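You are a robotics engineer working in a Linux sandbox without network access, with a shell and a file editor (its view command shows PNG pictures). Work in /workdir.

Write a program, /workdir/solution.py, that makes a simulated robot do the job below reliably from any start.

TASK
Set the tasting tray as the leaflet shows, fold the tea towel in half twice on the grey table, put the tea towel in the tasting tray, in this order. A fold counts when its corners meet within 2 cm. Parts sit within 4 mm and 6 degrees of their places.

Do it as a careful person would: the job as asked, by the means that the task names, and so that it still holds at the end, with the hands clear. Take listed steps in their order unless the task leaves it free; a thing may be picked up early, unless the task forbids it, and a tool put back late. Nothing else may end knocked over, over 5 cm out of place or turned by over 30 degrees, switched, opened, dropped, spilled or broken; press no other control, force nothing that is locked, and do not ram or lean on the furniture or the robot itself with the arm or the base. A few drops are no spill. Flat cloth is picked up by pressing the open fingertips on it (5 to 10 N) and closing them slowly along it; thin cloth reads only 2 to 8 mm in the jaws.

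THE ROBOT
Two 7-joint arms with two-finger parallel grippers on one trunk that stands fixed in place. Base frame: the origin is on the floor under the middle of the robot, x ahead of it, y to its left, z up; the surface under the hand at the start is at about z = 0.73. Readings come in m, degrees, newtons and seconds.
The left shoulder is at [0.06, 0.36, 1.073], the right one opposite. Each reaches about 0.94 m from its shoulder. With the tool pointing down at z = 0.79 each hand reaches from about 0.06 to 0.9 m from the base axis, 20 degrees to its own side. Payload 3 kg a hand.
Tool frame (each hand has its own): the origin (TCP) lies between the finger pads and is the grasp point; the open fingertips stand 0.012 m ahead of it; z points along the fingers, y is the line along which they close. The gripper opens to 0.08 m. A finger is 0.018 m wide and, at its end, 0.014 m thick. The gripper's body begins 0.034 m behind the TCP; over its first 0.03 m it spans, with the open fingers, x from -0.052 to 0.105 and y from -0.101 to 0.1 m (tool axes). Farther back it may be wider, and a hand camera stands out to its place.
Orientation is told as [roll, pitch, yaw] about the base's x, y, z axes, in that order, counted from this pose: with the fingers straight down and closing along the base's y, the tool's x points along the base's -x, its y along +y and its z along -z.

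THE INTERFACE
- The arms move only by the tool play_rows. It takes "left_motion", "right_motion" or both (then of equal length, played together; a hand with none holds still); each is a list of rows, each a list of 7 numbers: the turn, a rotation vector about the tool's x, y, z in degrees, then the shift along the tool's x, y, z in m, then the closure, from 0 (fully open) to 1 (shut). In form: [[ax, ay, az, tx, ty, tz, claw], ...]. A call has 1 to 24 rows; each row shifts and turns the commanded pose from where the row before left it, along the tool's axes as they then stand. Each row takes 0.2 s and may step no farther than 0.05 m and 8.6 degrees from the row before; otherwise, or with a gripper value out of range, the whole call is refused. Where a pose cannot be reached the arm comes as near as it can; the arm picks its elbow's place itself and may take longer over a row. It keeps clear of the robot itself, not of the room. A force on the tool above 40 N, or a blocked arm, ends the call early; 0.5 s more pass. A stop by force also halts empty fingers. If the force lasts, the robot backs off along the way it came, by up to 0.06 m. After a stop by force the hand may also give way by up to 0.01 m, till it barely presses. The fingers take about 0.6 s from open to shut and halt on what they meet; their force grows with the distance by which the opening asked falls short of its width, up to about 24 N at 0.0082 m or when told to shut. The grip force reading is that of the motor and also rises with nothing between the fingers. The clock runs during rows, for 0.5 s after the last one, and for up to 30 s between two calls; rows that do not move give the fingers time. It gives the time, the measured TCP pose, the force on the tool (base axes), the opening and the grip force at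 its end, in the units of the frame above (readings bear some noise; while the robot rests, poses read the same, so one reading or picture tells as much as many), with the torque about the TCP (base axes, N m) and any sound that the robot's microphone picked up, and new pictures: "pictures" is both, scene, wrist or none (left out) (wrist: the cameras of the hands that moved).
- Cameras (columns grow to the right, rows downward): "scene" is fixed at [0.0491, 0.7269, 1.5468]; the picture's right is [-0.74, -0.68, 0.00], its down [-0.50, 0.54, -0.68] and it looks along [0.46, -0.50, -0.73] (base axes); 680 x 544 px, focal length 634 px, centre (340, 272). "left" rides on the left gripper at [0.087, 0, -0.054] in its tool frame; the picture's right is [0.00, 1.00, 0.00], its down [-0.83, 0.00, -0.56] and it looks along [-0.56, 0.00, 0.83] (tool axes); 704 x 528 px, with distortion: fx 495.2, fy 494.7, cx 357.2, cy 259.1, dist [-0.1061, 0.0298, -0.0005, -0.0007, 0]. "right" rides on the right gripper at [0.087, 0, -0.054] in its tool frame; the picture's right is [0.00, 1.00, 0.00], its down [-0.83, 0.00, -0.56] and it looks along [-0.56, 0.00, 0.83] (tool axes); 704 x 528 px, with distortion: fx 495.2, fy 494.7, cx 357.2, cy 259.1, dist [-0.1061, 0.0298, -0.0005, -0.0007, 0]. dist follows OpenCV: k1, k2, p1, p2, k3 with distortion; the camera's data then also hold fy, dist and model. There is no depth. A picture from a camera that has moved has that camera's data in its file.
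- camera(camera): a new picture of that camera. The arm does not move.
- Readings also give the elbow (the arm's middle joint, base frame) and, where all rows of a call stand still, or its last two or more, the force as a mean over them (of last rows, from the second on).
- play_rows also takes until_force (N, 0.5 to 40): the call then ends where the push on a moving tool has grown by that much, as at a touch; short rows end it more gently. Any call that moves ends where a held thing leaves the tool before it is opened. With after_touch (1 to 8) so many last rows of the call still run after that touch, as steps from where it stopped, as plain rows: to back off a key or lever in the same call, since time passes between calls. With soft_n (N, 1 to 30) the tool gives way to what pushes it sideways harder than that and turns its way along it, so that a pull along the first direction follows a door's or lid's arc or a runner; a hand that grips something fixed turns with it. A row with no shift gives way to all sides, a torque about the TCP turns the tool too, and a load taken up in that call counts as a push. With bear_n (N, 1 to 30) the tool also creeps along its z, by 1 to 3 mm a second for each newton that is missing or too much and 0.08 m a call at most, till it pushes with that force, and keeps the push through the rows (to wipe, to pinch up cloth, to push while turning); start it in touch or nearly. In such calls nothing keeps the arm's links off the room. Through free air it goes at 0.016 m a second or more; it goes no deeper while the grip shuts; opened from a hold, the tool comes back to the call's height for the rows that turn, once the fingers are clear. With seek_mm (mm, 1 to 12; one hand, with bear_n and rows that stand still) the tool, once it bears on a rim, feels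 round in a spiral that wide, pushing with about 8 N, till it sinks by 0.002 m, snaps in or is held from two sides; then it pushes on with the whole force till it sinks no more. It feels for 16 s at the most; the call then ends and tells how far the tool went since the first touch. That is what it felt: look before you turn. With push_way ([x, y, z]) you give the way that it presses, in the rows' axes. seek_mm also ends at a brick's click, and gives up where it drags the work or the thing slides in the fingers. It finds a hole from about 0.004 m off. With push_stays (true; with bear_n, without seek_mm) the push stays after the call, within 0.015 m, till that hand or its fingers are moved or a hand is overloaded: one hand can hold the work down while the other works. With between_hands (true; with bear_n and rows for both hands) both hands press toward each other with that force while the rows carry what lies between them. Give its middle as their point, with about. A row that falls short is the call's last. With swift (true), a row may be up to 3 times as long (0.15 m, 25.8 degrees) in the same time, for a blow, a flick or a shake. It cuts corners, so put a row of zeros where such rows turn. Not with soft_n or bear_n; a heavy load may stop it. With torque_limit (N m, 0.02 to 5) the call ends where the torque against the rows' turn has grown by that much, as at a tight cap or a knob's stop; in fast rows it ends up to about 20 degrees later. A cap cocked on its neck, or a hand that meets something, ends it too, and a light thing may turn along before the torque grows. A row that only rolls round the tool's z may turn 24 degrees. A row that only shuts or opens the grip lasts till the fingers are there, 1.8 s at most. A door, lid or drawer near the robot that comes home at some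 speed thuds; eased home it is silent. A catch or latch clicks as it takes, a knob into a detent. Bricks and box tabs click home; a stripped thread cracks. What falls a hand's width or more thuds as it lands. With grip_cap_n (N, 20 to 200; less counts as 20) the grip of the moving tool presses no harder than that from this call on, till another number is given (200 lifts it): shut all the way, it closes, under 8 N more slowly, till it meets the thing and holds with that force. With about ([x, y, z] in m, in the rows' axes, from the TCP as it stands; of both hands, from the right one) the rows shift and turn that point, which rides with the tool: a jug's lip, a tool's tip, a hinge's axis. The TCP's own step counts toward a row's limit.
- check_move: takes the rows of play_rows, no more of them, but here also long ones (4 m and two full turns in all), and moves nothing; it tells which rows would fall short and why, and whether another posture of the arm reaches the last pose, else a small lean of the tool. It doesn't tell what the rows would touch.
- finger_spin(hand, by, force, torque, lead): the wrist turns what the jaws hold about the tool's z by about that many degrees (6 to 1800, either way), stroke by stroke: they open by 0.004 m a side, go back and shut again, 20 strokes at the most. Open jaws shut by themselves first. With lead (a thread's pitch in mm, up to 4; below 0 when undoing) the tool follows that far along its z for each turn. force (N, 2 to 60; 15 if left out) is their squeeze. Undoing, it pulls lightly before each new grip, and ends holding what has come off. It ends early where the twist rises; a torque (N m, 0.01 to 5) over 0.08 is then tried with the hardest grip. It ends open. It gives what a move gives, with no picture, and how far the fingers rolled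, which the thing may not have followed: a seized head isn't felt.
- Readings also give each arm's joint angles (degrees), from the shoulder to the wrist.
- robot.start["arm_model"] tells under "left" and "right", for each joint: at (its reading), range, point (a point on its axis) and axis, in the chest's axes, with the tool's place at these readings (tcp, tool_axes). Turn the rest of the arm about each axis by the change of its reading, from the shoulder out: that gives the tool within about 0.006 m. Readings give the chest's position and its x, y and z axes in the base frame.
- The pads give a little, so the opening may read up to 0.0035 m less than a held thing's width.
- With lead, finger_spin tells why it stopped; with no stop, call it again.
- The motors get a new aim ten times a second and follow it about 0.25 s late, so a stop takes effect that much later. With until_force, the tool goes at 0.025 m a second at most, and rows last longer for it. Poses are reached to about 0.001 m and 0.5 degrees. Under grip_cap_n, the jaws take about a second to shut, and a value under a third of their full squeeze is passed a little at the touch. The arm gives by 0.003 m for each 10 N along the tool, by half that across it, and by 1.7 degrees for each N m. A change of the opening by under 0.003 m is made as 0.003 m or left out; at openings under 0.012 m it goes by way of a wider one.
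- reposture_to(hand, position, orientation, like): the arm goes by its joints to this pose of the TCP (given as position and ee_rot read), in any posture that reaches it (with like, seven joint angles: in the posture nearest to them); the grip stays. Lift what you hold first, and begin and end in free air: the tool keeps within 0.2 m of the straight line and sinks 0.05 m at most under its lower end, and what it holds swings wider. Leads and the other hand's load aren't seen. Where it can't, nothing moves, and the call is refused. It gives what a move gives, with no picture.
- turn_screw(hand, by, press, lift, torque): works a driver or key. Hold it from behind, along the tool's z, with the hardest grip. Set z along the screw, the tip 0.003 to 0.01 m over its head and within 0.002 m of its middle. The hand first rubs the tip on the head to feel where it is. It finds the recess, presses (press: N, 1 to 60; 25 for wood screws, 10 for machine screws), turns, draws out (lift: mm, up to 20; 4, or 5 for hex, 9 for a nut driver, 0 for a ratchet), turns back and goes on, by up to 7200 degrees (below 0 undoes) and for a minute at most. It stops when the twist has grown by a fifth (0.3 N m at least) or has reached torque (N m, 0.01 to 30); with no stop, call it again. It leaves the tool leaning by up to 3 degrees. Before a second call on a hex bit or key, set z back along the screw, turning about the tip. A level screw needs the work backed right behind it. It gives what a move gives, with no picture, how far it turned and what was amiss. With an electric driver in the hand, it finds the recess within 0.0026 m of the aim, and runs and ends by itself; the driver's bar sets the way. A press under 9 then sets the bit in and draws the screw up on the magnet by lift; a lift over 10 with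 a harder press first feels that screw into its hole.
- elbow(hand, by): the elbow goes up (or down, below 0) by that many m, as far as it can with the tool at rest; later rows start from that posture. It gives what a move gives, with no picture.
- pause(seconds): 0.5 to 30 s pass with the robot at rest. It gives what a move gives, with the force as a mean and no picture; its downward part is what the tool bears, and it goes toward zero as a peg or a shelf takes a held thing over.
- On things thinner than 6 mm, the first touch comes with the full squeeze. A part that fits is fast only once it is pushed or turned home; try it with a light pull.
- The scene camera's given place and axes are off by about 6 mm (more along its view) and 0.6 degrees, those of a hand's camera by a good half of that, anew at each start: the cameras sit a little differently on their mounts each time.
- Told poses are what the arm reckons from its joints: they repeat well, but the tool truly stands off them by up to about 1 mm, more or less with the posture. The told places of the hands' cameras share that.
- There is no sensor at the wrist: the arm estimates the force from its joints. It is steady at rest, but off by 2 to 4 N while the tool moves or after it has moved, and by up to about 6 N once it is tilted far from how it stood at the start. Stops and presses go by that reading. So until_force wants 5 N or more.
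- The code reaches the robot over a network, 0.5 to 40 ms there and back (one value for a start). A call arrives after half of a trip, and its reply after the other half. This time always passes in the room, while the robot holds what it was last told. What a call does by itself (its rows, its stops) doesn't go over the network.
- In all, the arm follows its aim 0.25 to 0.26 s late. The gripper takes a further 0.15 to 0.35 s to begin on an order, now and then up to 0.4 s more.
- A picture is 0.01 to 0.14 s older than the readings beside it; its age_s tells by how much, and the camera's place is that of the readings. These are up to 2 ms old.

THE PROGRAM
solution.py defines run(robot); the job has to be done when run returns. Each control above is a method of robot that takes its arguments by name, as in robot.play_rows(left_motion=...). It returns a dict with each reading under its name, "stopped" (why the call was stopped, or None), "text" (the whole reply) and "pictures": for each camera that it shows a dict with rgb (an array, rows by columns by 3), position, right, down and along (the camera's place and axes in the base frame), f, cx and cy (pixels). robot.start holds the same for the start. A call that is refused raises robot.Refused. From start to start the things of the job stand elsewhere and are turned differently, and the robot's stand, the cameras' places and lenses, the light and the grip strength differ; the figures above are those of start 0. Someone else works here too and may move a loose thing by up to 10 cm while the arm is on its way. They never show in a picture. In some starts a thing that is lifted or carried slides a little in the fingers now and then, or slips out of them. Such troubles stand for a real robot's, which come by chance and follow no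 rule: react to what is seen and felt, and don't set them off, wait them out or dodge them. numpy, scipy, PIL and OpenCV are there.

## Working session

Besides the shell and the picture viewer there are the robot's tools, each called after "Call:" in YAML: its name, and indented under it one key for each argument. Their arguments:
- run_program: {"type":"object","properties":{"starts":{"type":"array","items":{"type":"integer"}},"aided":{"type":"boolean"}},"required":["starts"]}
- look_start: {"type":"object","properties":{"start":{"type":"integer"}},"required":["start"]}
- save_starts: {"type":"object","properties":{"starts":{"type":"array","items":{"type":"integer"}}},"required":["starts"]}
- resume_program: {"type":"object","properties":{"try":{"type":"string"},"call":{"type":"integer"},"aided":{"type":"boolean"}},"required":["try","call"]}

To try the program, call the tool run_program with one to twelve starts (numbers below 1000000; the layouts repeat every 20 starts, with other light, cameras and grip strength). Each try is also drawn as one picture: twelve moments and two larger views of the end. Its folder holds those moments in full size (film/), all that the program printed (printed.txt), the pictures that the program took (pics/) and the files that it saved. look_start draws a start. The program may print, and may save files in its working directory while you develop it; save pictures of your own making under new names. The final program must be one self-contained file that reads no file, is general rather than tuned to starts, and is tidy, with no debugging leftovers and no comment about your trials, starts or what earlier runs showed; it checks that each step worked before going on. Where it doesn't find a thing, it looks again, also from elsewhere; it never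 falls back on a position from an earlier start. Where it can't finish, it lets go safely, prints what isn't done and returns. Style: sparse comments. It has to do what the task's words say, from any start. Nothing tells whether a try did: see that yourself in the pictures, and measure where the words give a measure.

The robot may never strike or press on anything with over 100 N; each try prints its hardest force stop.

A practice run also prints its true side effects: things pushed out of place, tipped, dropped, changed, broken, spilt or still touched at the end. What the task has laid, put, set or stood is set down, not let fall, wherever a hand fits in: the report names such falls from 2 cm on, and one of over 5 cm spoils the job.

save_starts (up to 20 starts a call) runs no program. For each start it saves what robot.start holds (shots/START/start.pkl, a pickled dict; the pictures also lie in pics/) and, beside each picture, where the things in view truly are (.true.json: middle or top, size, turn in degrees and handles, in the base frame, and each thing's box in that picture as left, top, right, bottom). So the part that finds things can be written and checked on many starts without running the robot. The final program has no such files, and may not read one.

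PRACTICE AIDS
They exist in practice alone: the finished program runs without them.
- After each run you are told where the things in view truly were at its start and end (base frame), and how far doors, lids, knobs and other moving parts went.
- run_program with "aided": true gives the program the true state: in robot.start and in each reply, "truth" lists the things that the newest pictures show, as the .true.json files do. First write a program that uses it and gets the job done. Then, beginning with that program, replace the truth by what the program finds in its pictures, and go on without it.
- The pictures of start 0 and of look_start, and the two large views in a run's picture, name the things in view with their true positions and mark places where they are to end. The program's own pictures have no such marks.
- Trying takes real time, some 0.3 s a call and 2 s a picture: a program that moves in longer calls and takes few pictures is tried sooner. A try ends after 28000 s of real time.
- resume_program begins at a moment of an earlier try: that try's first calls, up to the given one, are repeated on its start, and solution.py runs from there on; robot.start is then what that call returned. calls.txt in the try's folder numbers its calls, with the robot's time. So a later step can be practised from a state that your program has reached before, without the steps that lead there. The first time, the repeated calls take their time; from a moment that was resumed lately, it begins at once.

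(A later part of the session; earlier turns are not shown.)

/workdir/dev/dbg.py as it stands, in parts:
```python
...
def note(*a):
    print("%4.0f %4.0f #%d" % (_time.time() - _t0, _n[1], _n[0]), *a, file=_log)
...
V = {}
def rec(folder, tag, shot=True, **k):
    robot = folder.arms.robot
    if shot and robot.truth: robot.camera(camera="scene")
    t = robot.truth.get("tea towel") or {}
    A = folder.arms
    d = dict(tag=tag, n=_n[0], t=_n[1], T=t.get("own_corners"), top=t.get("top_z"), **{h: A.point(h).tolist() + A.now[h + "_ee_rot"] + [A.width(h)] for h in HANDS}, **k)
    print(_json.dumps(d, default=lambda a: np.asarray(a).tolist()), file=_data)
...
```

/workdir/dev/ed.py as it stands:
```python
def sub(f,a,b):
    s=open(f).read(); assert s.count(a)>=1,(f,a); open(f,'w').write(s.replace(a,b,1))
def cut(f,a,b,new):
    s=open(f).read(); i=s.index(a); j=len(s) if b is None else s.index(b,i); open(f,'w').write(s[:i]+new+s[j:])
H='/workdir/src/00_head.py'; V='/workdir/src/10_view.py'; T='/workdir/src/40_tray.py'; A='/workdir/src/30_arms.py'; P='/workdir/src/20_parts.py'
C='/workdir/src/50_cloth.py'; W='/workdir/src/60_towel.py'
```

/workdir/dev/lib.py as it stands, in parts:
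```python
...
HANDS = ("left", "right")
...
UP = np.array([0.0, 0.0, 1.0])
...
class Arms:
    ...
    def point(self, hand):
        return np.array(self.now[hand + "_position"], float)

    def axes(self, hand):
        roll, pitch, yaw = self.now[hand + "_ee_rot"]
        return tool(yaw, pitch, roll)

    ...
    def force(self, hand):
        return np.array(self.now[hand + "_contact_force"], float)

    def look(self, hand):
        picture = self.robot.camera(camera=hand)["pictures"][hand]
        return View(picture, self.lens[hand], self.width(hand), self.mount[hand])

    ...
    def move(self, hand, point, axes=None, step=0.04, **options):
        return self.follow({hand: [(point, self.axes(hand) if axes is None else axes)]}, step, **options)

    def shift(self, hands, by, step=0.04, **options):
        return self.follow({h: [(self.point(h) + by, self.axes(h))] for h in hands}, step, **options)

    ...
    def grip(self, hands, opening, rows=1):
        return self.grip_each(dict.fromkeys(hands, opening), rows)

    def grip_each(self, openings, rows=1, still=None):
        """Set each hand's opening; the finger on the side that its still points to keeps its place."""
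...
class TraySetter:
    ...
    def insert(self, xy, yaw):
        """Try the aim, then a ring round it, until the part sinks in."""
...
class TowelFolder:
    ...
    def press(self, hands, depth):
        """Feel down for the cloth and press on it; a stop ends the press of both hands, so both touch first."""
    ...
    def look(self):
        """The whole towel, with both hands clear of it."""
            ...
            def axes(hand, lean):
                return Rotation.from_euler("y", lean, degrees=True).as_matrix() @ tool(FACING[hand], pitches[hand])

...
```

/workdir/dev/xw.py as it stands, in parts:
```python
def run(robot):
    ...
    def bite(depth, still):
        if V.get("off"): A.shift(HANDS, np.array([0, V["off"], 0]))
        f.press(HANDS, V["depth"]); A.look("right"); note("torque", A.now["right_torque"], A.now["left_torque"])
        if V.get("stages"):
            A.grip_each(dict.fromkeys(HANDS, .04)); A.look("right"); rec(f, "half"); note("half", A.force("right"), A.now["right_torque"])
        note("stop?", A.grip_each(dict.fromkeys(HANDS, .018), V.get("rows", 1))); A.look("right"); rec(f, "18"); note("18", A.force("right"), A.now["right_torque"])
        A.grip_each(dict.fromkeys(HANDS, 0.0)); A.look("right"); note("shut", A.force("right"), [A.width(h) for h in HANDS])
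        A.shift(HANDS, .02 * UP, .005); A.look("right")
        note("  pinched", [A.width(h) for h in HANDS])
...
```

View /workdir/view/a.png

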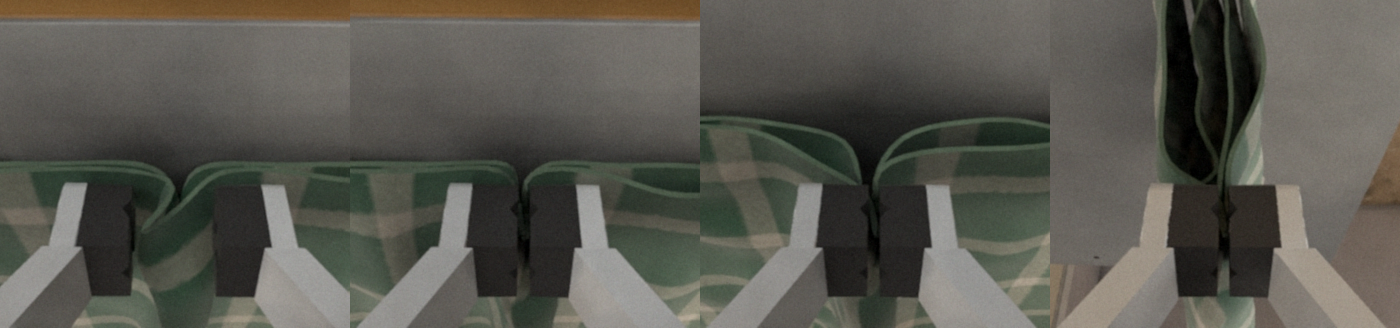

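```bash
cd /workdir && ./rx dev/xw.py "RUN='101_start9'; FOLDS=1; VV=dict(fold2=(.08,.007,.016,50), depth=.005, off=.005)"
```

```text
(no output)
```

Call:
resume_program:
  try: "113_start9"
  call: 345
  aided: true

```text
start 9: the program ran to its end; ended at 551 s after 24 calls; force stops 0; side effects: tea towel is still touched; picture: runs/119_start9/film.png
truly, at the start (base frame, m): tasting cup middle [0.57, -0.104, 0.763], turned 75.0 degrees; infuser basket middle [0.368, -0.138, 0.757], turned -12.0 degrees; cup lid middle [0.446, 0.068, 0.743], turned 147.0 degrees; sand timer middle [0.343, -0.036, 0.772], turned -84.0 degrees; leaf caddy middle [0.499, -0.022, 0.753], turned -93.0 degrees; caddy lid middle [0.552, 0.068, 0.742], turned -178.0 degrees; tea towel middle [0.487, 0.257, 0.752], its own corners [[0.349, 0.224, 0.731], [0.447, 0.19, 0.731], [0.59, 0.345, 0.731], [0.565, 0.367, 0.731]], 20% lying open; grey table top [0.58, 0.015, 0.73], turned -90.0 degrees; tasting tray top [0.543, -0.315, 0.736], turned -90.0 degrees; tasting tray middle [0.495, -0.315, 0.744], turned -90.0 degrees; tasting tray leaflet middle [0.774, 0.026, 0.863], turned -91.0 degrees
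truly, at the end (base frame, m): tasting cup middle [0.358, -0.249, 0.769], turned 75.0 degrees; infuser basket middle [0.358, -0.249, 0.787], turned 38.0 degrees; cup lid middle [0.359, -0.248, 0.821], turned 158.0 degrees; sand timer middle [0.358, -0.323, 0.778], turned -131.0 degrees; leaf caddy middle [0.357, -0.387, 0.759], turned -142.0 degrees; tea towel middle [0.413, 0.052, 0.87], its own corners [[0.414, -0.048, 0.794], [0.418, -0.049, 0.798], [0.429, -0.053, 0.799], [0.4, -0.054, 0.822]], 8% lying open; grey table top [0.58, 0.015, 0.73], turned -90.0 degrees; tasting tray middle [0.495, -0.315, 0.744], turned -90.0 degrees; tasting tray leaflet middle [0.774, 0.026, 0.863], turned -91.0 degrees
```

```bash
cd /workdir; ./v2 119_start9; cp view/a.png view/b.png; ./rx dev/xw.py "RUN='101_start9'; FOLDS=1; VV=dict(fold2=(.08,.007,.016,50), depth=.005, off=-.005)"
```

```text
 540 #11    press [(15.6, 11), (16.3, 11)]
 540 #12 torque [-0.31, 0.11, 0.19] [-0.16, 0.1, 0.16]
 542 #13 stop? None
 542 #15 18 [ 0.8  1.  13.4] [-0.32, 0.29, 0.26]
 544 #17 shut [ 4.   1.6 10.7] [0.0039, 0.0039]
 546 #19   pinched [0.0036, 0.0039]
4 look [[305,218,3],[306,-73,1],[310,-78,3],[309,216,5]]
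15 18 [[306,188,2],[306,-43,1],[309,-46,4],[309,186,4]] [514,75,16] w1
20 held [[309,185,4],[307,-38,1],[309,-41,3],[310,177,4]] [513,76,31] 
23 hung [[414,-48,64],[418,-49,68],[429,-53,69],[400,-54,92]]
```

Call:
resume_program:
  try: "113_start9"
  call: 345
  aided: true

```text
start 9: the program ran to its end; ended at 554 s after 24 calls; force stops 0; side effects: tea towel is still touched; picture: runs/120_start9/film.png
truly, at the start (base frame, m): tasting cup middle [0.57, -0.104, 0.763], turned 75.0 degrees; infuser basket middle [0.368, -0.138, 0.757], turned -12.0 degrees; cup lid middle [0.446, 0.068, 0.743], turned 147.0 degrees; sand timer middle [0.343, -0.036, 0.772], turned -84.0 degrees; leaf caddy middle [0.499, -0.022, 0.753], turned -93.0 degrees; caddy lid middle [0.552, 0.068, 0.742], turned -178.0 degrees; tea towel middle [0.487, 0.257, 0.752], its own corners [[0.349, 0.224, 0.731], [0.447, 0.19, 0.731], [0.59, 0.345, 0.731], [0.565, 0.367, 0.731]], 20% lying open; grey table top [0.58, 0.015, 0.73], turned -90.0 degrees; tasting tray top [0.543, -0.315, 0.736], turned -90.0 degrees; tasting tray middle [0.495, -0.315, 0.744], turned -90.0 degrees; tasting tray leaflet middle [0.774, 0.026, 0.863], turned -91.0 degrees
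truly, at the end (base frame, m): tasting cup middle [0.358, -0.249, 0.769], turned 75.0 degrees; infuser basket middle [0.358, -0.249, 0.787], turned 38.0 degrees; cup lid middle [0.359, -0.248, 0.821], turned 158.0 degrees; sand timer middle [0.358, -0.323, 0.778], turned -131.0 degrees; leaf caddy middle [0.357, -0.387, 0.759], turned -142.0 degrees; tea towel middle [0.414, 0.054, 0.866], its own corners [[0.411, -0.046, 0.775], [0.416, -0.048, 0.807], [0.425, -0.05, 0.808], [0.412, -0.053, 0.797]], 7% lying open; grey table top [0.58, 0.015, 0.73], turned -90.0 degrees; tasting tray middle [0.495, -0.315, 0.744], turned -90.0 degrees; tasting tray leaflet middle [0.774, 0.026, 0.863], turned -91.0 degrees
```

```bash
cd /workdir; ./v2 120_start9; python3 -c "
import cv2,numpy as np
cv2.imwrite('view/a.png',np.vstack([cv2.imread('view/b.png'),cv2.imread('view/a.png')]))"
```

```text
 540 #11    press [(15.5, 12), (16.2, 20)]
 540 #12 torque [-0.55, 0.29, 0.13] [-0.09, 0.02, 0.14]
 542 #13 stop? None
 542 #15 18 [ 1.6 -1.3 14.1] [-0.44, 0.27, 0.27]
 548 #17 shut [ 2.  -2.2 14.7] [0.0039, 0.0084]
 549 #19   pinched [0.0039, 0.0042]
4 look [[305,218,3],[306,-73,1],[310,-78,3],[309,216,5]]
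15 18 [[306,187,3],[305,-42,1],[308,-46,4],[309,185,4]] [514,66,16] w1
20 held [[308,186,4],[309,-35,1],[312,-38,3],[310,183,5]] [513,67,31] 
23 hung [[411,-46,45],[416,-48,77],[425,-50,78],[413,-53,67]]
```

View /workdir/view/a.png

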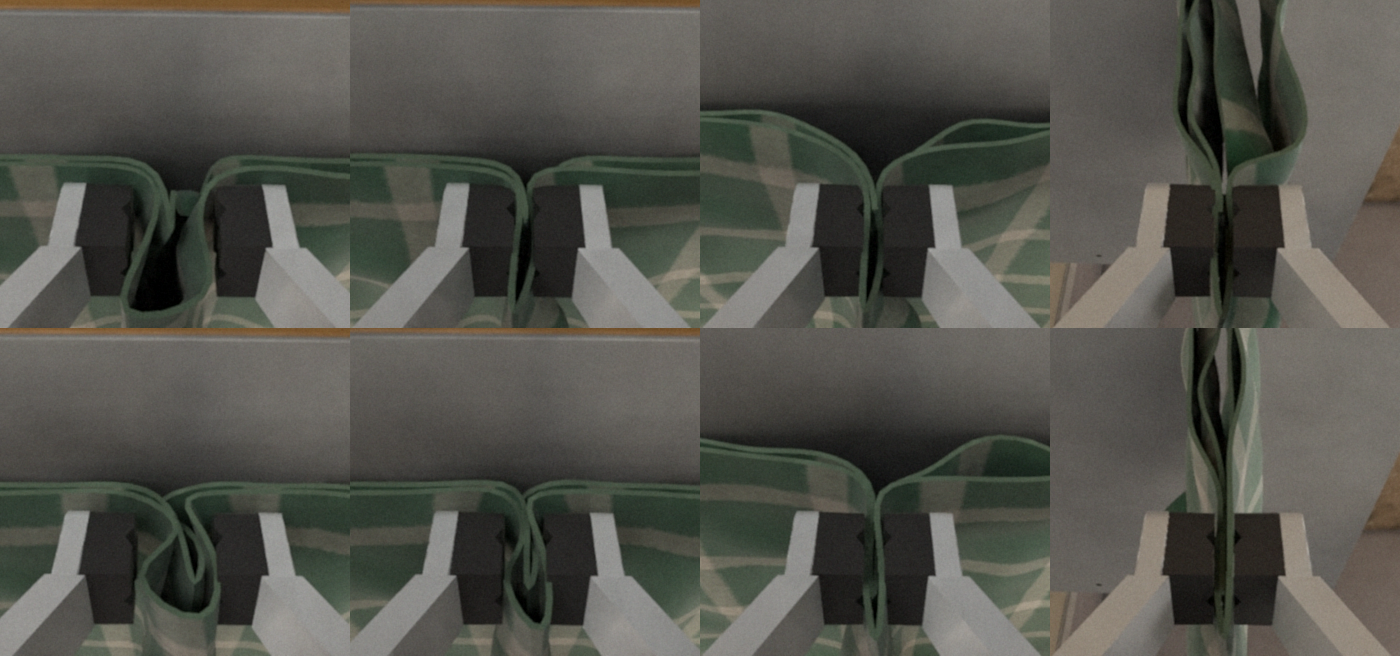

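```bash
cd /workdir && python3 - <<'E'
import sys; sys.path.insert(0,'dev')
from ed import *
sub('dev/xw.py','''        f.press(HANDS, V["depth"]); A.look("right"); note''','''        if V.get("roll"): A.move("right", A.point("right"), Rotation.from_euler("x", -V["roll"], degrees=True).as_matrix() @ A.axes("right"))
        A.shift(HANDS, -.004 * UP, .004); note("free", A.force("right"), A.now["right_torque"], A.now["right_ee_rot"])
        f.press(HANDS, V["depth"]); A.look("right"); note''')
E
./rx dev/xw.py "RUN='101_start9'; FOLDS=1; VV=dict(fold2=(.08,.007,.016,50), depth=.005, roll=1.0)"
```

```text
(no output)
```

Call:
resume_program:
  try: "113_start9"
  call: 345
  aided: true

```text
start 9: the program ran to its end; ended at 556 s after 25 calls; force stops 0; side effects: tea towel is still touched; picture: runs/121_start9/film.png
truly, at the start (base frame, m): tasting cup middle [0.57, -0.104, 0.763], turned 75.0 degrees; infuser basket middle [0.368, -0.138, 0.757], turned -12.0 degrees; cup lid middle [0.446, 0.068, 0.743], turned 147.0 degrees; sand timer middle [0.343, -0.036, 0.772], turned -84.0 degrees; leaf caddy middle [0.499, -0.022, 0.753], turned -93.0 degrees; caddy lid middle [0.552, 0.068, 0.742], turned -178.0 degrees; tea towel middle [0.487, 0.257, 0.752], its own corners [[0.349, 0.224, 0.731], [0.447, 0.19, 0.731], [0.59, 0.345, 0.731], [0.565, 0.367, 0.731]], 20% lying open; grey table top [0.58, 0.015, 0.73], turned -90.0 degrees; tasting tray top [0.543, -0.315, 0.736], turned -90.0 degrees; tasting tray middle [0.495, -0.315, 0.744], turned -90.0 degrees; tasting tray leaflet middle [0.774, 0.026, 0.863], turned -91.0 degrees
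truly, at the end (base frame, m): tasting cup middle [0.358, -0.249, 0.769], turned 75.0 degrees; infuser basket middle [0.358, -0.249, 0.787], turned 38.0 degrees; cup lid middle [0.359, -0.248, 0.821], turned 158.0 degrees; sand timer middle [0.358, -0.323, 0.778], turned -131.0 degrees; leaf caddy middle [0.357, -0.387, 0.759], turned -142.0 degrees; tea towel middle [0.414, 0.053, 0.864], its own corners [[0.414, -0.045, 0.779], [0.415, -0.049, 0.802], [0.428, -0.046, 0.8], [0.408, -0.053, 0.799]], 7% lying open; grey table top [0.58, 0.015, 0.73], turned -90.0 degrees; tasting tray middle [0.495, -0.315, 0.744], turned -90.0 degrees; tasting tray leaflet middle [0.774, 0.026, 0.863], turned -91.0 degrees
```

```bash
cd /workdir; ./v2 121_start9
```

```text
 536 #9 free [0.5 0.7 0.6] [-0.28, 0.17, 0.2] [-1.1, -13.6, 0.6]
 540 #12    press [(15.6, 11), (16.5, 11)]
 540 #13 torque [0.15, 0.25, 0.14] [-0.42, 0.03, 0.19]
 543 #14 stop? None
 543 #16 18 [ 0.4  2.1 12.1] [-0.17, 0.24, 0.18]
 548 #18 shut [ 0.9  0.8 12.4] [0.0087, 0.0073]
 550 #20   pinched [0.0053, 0.0034]
4 look [[305,218,3],[306,-73,1],[310,-78,3],[309,216,5]]
16 18 [[307,189,3],[304,-40,1],[306,-43,3],[310,187,5]] [514,71,16] w1
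21 held [[306,187,3],[305,-40,1],[307,-43,3],[309,185,5]] [513,71,31] 
24 hung [[413,-45,49],[415,-49,72],[427,-46,71],[406,-53,69]]
```

View /workdir/view/a.png

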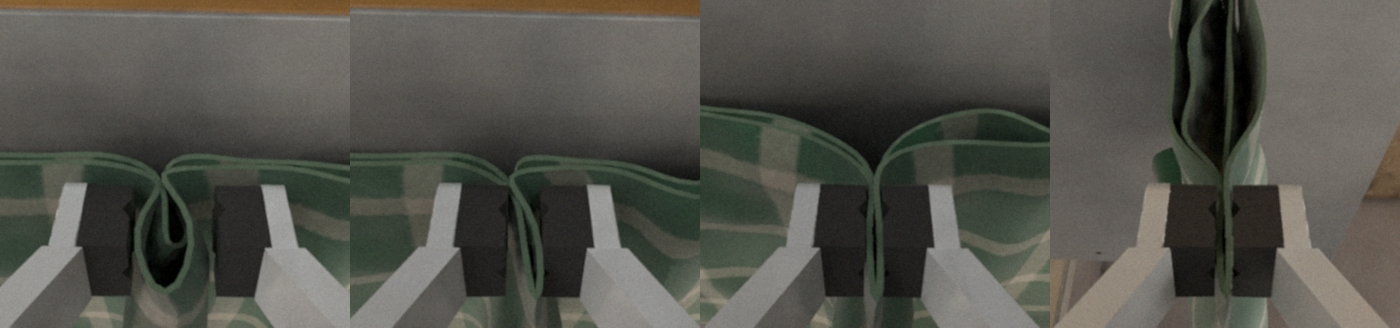

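```bash
cd /workdir && python3 - <<'E'
import sys; sys.path.insert(0,'dev')
from ed import *
cut('dev/xw.py','        if V.get("stages")','        A.grip_each(dict.fromkeys(HANDS, 0.0))','''        for w in V.get("stages", [.018]):
            s = A.grip_each(dict.fromkeys(HANDS, w), V.get("rows", 1)); A.look("right"); note(w, s and s[:50], A.force("right"))
        rec(f, "gathered")
        if V.get("ease"): A.shift(V.get("who", HANDS), V["ease"] * UP)
''')
sub('v2',"np.hstack([cv2.imread(f)[200:528,180:530] for f in fs[-4:]])","np.hstack([np.clip(cv2.imread(f)[300:528,230:490]*1.6,0,255).astype(np.uint8) for f in fs[-7:]])")
E
./rx dev/xw.py "RUN='101_start9'; FOLDS=1; VV=dict(fold2=(.08,.007,.016,50), depth=.005, stages=[.07,.058,.045,.032], ease=.006)"
```

```text
(no output)
```

Call:
resume_program:
  try: "113_start9"
  call: 345
  aided: true

```text
start 9: the program ran to its end; ended at 558 s after 31 calls; force stops 0; side effects: tea towel is still touched; picture: runs/122_start9/film.png
truly, at the start (base frame, m): tasting cup middle [0.57, -0.104, 0.763], turned 75.0 degrees; infuser basket middle [0.368, -0.138, 0.757], turned -12.0 degrees; cup lid middle [0.446, 0.068, 0.743], turned 147.0 degrees; sand timer middle [0.343, -0.036, 0.772], turned -84.0 degrees; leaf caddy middle [0.499, -0.022, 0.753], turned -93.0 degrees; caddy lid middle [0.552, 0.068, 0.742], turned -178.0 degrees; tea towel middle [0.487, 0.257, 0.752], its own corners [[0.349, 0.224, 0.731], [0.447, 0.19, 0.731], [0.59, 0.345, 0.731], [0.565, 0.367, 0.731]], 20% lying open; grey table top [0.58, 0.015, 0.73], turned -90.0 degrees; tasting tray top [0.543, -0.315, 0.736], turned -90.0 degrees; tasting tray middle [0.495, -0.315, 0.744], turned -90.0 degrees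; tasting tray leaflet middle [0.774, 0.026, 0.863], turned -91.0 degrees
truly, at the end (base frame, m): tasting cup middle [0.358, -0.249, 0.769], turned 75.0 degrees; infuser basket middle [0.358, -0.249, 0.787], turned 38.0 degrees; cup lid middle [0.359, -0.248, 0.821], turned 158.0 degrees; sand timer middle [0.358, -0.323, 0.778], turned -131.0 degrees; leaf caddy middle [0.357, -0.387, 0.759], turned -142.0 degrees; tea towel middle [0.413, 0.052, 0.864], its own corners [[0.41, -0.05, 0.78], [0.417, -0.051, 0.802], [0.426, -0.053, 0.8], [0.41, -0.052, 0.798]], 6% lying open; grey table top [0.58, 0.015, 0.73], turned -90.0 degrees; tasting tray middle [0.495, -0.315, 0.744], turned -90.0 degrees; tasting tray leaflet middle [0.774, 0.026, 0.863], turned -91.0 degrees
```

```bash
cd /workdir; ./v2 122_start9
```

```text
 535 #8 free [0.6 0.2 0. ] [-0.13, 0.16, 0.17] [0.2, -13.9, 0.3]
 539 #11    press [(15.6, 12), (16.2, 18)]
 539 #12 torque [-0.52, 0.16, 0.18] [-0.3, -0.03, 0.15]
 540 #14 0.07 None [-0.4  1.8 12.6]
 542 #16 0.058 None [-0.6  1.  13.6]
 544 #18 0.045 None [-0.3  1.2 14. ]
 545 #20 0.032 None [-0.1  1.3 13.7]
 552 #24 shut [0.6 1.8 1. ] [0.0034, 0.0042]
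 553 #26   pinched [0.0034, 0.0042]
4 look [[305,218,3],[306,-73,1],[310,-78,3],[309,216,5]]
21 gathered [[307,196,3],[306,-48,1],[308,-52,4],[310,194,5]] [515,71,
27 held [[310,195,4],[307,-39,1],[309,-42,3],[312,187,4]] [514,71,37] 
30 hung [[411,-50,50],[418,-51,72],[427,-52,70],[412,-52,68]]
```

View /workdir/view/a.png

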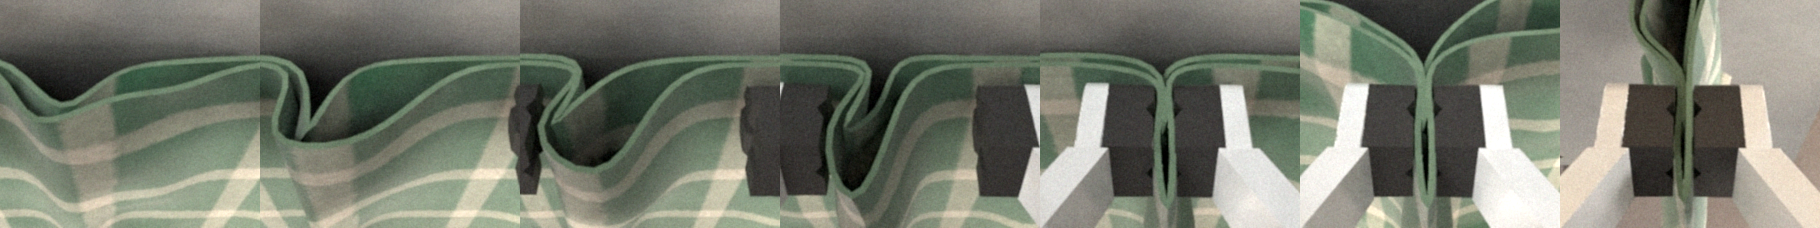

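```bash
cd /workdir
python3 - <<'E'
import sys; sys.path.insert(0,'dev')
from ed import *
sub('dev/xw.py','''        for w in V.get("stages"''','''        for w in V.get("first", []):
            s = A.grip_each(dict.fromkeys(HANDS, w)); A.look("right"); note(w, s and s[:50], A.force("right"))
        if V.get("first"):
            A.shift(HANDS, .01 * UP, .005); A.grip(HANDS, V.get("wide", .08)); f.press(HANDS, V["depth"]); A.look("right")
        for w in V.get("stages"''')
E
./rx dev/xw.py "RUN='101_start9'; FOLDS=1; VV=dict(fold2=(.04,.007,.016,50), depth=.005, first=[.028,.014], stages=[.05,.02])"; sed -i 's/fs\[-7:\]/fs[-8:-1]/' v2
```

```text
(no output)
```

Call:
resume_program:
  try: "113_start9"
  call: 345
  aided: true

```text
start 9: the program ran to its end; ended at 562 s after 36 calls; force stops 0; side effects: tea towel is still touched; picture: runs/123_start9/film.png
truly, at the start (base frame, m): tasting cup middle [0.57, -0.104, 0.763], turned 75.0 degrees; infuser basket middle [0.368, -0.138, 0.757], turned -12.0 degrees; cup lid middle [0.446, 0.068, 0.743], turned 147.0 degrees; sand timer middle [0.343, -0.036, 0.772], turned -84.0 degrees; leaf caddy middle [0.499, -0.022, 0.753], turned -93.0 degrees; caddy lid middle [0.552, 0.068, 0.742], turned -178.0 degrees; tea towel middle [0.487, 0.257, 0.752], its own corners [[0.349, 0.224, 0.731], [0.447, 0.19, 0.731], [0.59, 0.345, 0.731], [0.565, 0.367, 0.731]], 20% lying open; grey table top [0.58, 0.015, 0.73], turned -90.0 degrees; tasting tray top [0.543, -0.315, 0.736], turned -90.0 degrees; tasting tray middle [0.495, -0.315, 0.744], turned -90.0 degrees; tasting tray leaflet middle [0.774, 0.026, 0.863], turned -91.0 degrees
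truly, at the end (base frame, m): tasting cup middle [0.358, -0.249, 0.769], turned 75.0 degrees; infuser basket middle [0.358, -0.249, 0.787], turned 38.0 degrees; cup lid middle [0.359, -0.248, 0.821], turned 158.0 degrees; sand timer middle [0.358, -0.323, 0.778], turned -131.0 degrees; leaf caddy middle [0.357, -0.387, 0.759], turned -142.0 degrees; tea towel middle [0.413, 0.051, 0.873], its own corners [[0.408, -0.062, 0.799], [0.413, -0.039, 0.8], [0.421, -0.05, 0.815], [0.404, -0.062, 0.816]], 6% lying open; grey table top [0.58, 0.015, 0.73], turned -90.0 degrees; tasting tray middle [0.495, -0.315, 0.744], turned -90.0 degrees; tasting tray leaflet middle [0.774, 0.026, 0.863], turned -91.0 degrees
```

```bash
cd /workdir; ./v2 123_start9
```

```text
 535 #8 free [0.4 0.9 0.2] [-0.26, 0.16, 0.22] [-0.1, -13.6, 0.5]
 539 #11    press [(15.6, 11), (16.2, 13)]
 539 #12 torque [-0.25, -0.01, 0.18] [-0.34, 0.01, 0.09]
 541 #14 0.028 None [-1.   1.1 13.2]
 542 #16 0.014 stopped in row 1 (right hand): the held thing left [-0.7  1.5  1.7]
 549 #21    press [(15.5, 8), (16.3, 24)]
 551 #24 0.05 None [-0.5 -0.2 14.4]
 553 #26 0.02 None [ 1.5  0.6 14.5]
 555 #29 shut [ 1.7 -1.5 15.1] [0.0081, 0.0042]
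 556 #31   pinched [0.0042, 0.0042]
4 look [[305,218,3],[306,-73,1],[310,-78,3],[309,216,5]]
27 gathered [[310,187,3],[307,-39,1],[307,-37,3],[310,179,3]] [516,70,
32 held [[302,182,4],[312,-36,1],[311,-31,3],[302,169,4]] [514,70,31] 
35 hung [[409,-62,69],[414,-39,70],[422,-50,85],[407,-62,86]]
```

View /workdir/view/a.png

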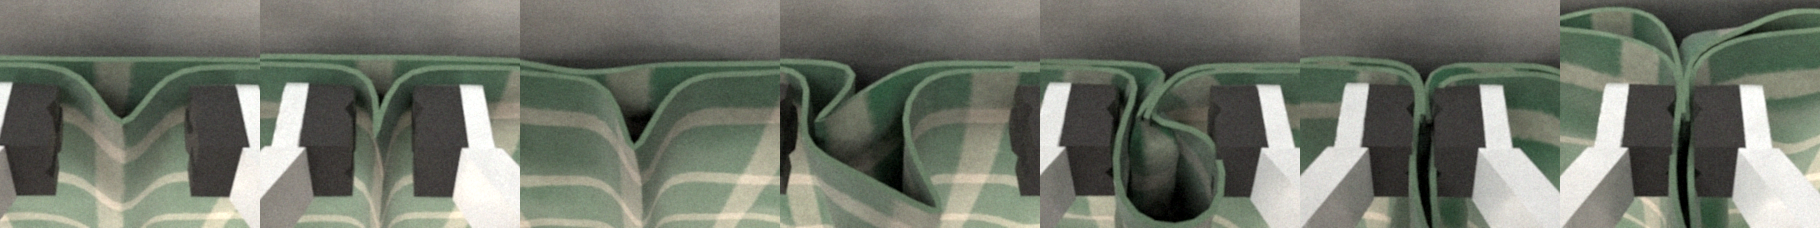

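```bash
cd /workdir && python3 - <<'P'
import sys,cv2,glob,numpy as np
out=[]
for run in ('122_start9','121_start9'):
    for f in sorted(glob.glob(f'/workdir/runs/{run}/pics/*_scene.png'))[-3:-1]:
        out.append(cv2.resize(np.clip(cv2.imread(f)[200:290,250:420]*1.4,0,255).astype(np.uint8),None,fx=4.5,fy=4.5,interpolation=cv2.INTER_CUBIC))
cv2.imwrite('/workdir/view/a.png',np.vstack([np.hstack(out[:2]),np.hstack(out[2:])]))
P
```

```text
(no output)
```

View /workdir/view/a.png

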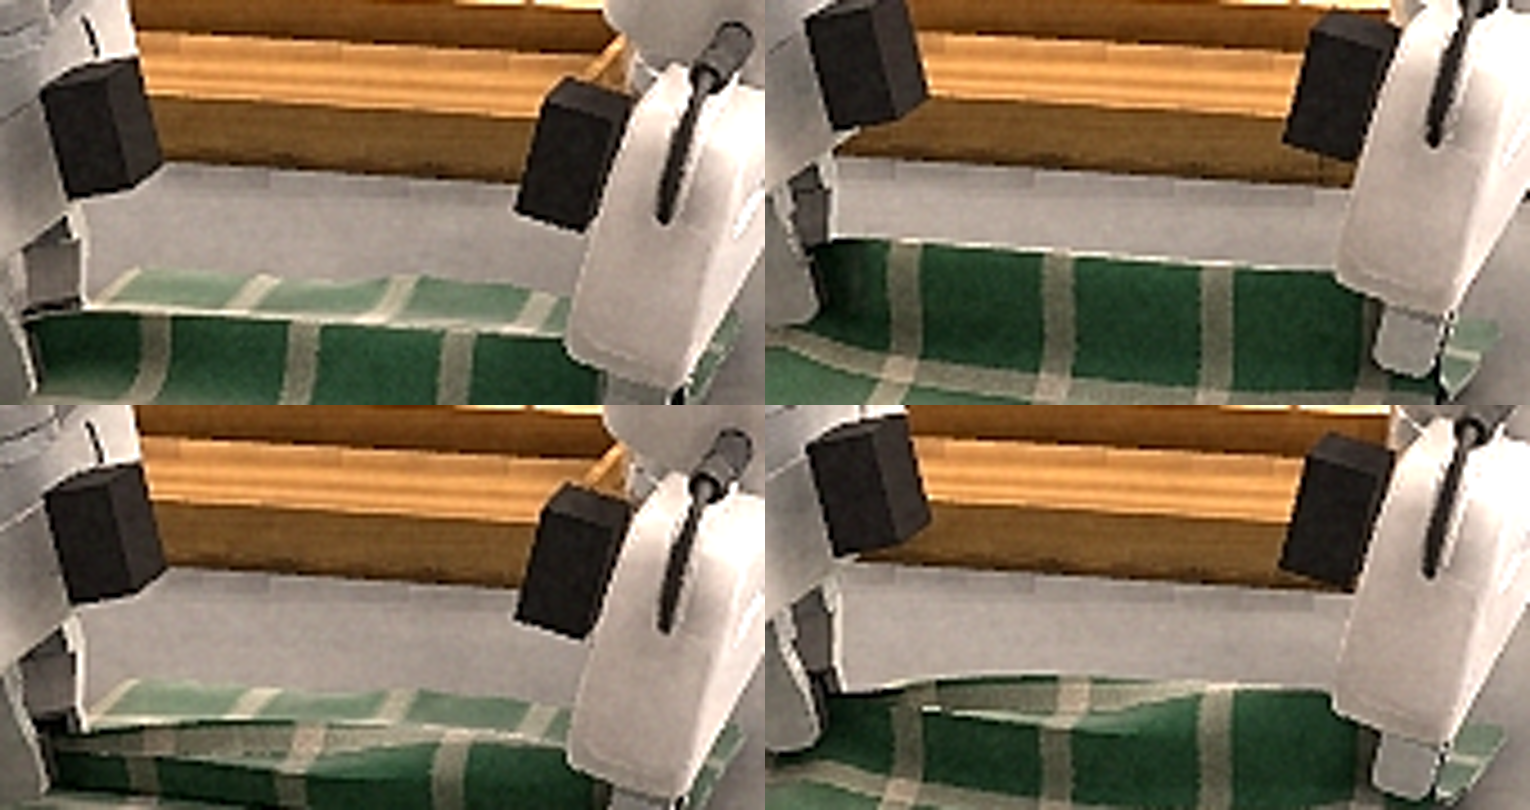

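```bash
cd /workdir; wc -l src/*.py; ls dev
```

```text
   75 src/00_head.py
  147 src/10_view.py
  261 src/20_parts.py
  288 src/30_arms.py
  360 src/40_tray.py
  141 src/50_cloth.py
  528 src/60_towel.py
 1800 total
core.py
crop.py
cz.py
dat.py
dbg.py
e1.py
e2.py
e3.py
e4.py
e5.py
e6.py
ed.py
k1.py
k2.py
lib.py
load.py
m.py
mkstates.py
mont.py
ph1.py
pics.py
r1.py
r2.py
res.sh
show.sh
states.py
t1.py
t2.py
t3.py
t4.py
t5.py
t6.py
tl.py
top.py
vis0.py
x1.py
x2.py
xa.py
xc.py
xm.py
xn.py
xo.py
xp.py
xq.py
xr.py
xs.py
xt.py
xu.py
xv.py
xw.py
zoom.py
```

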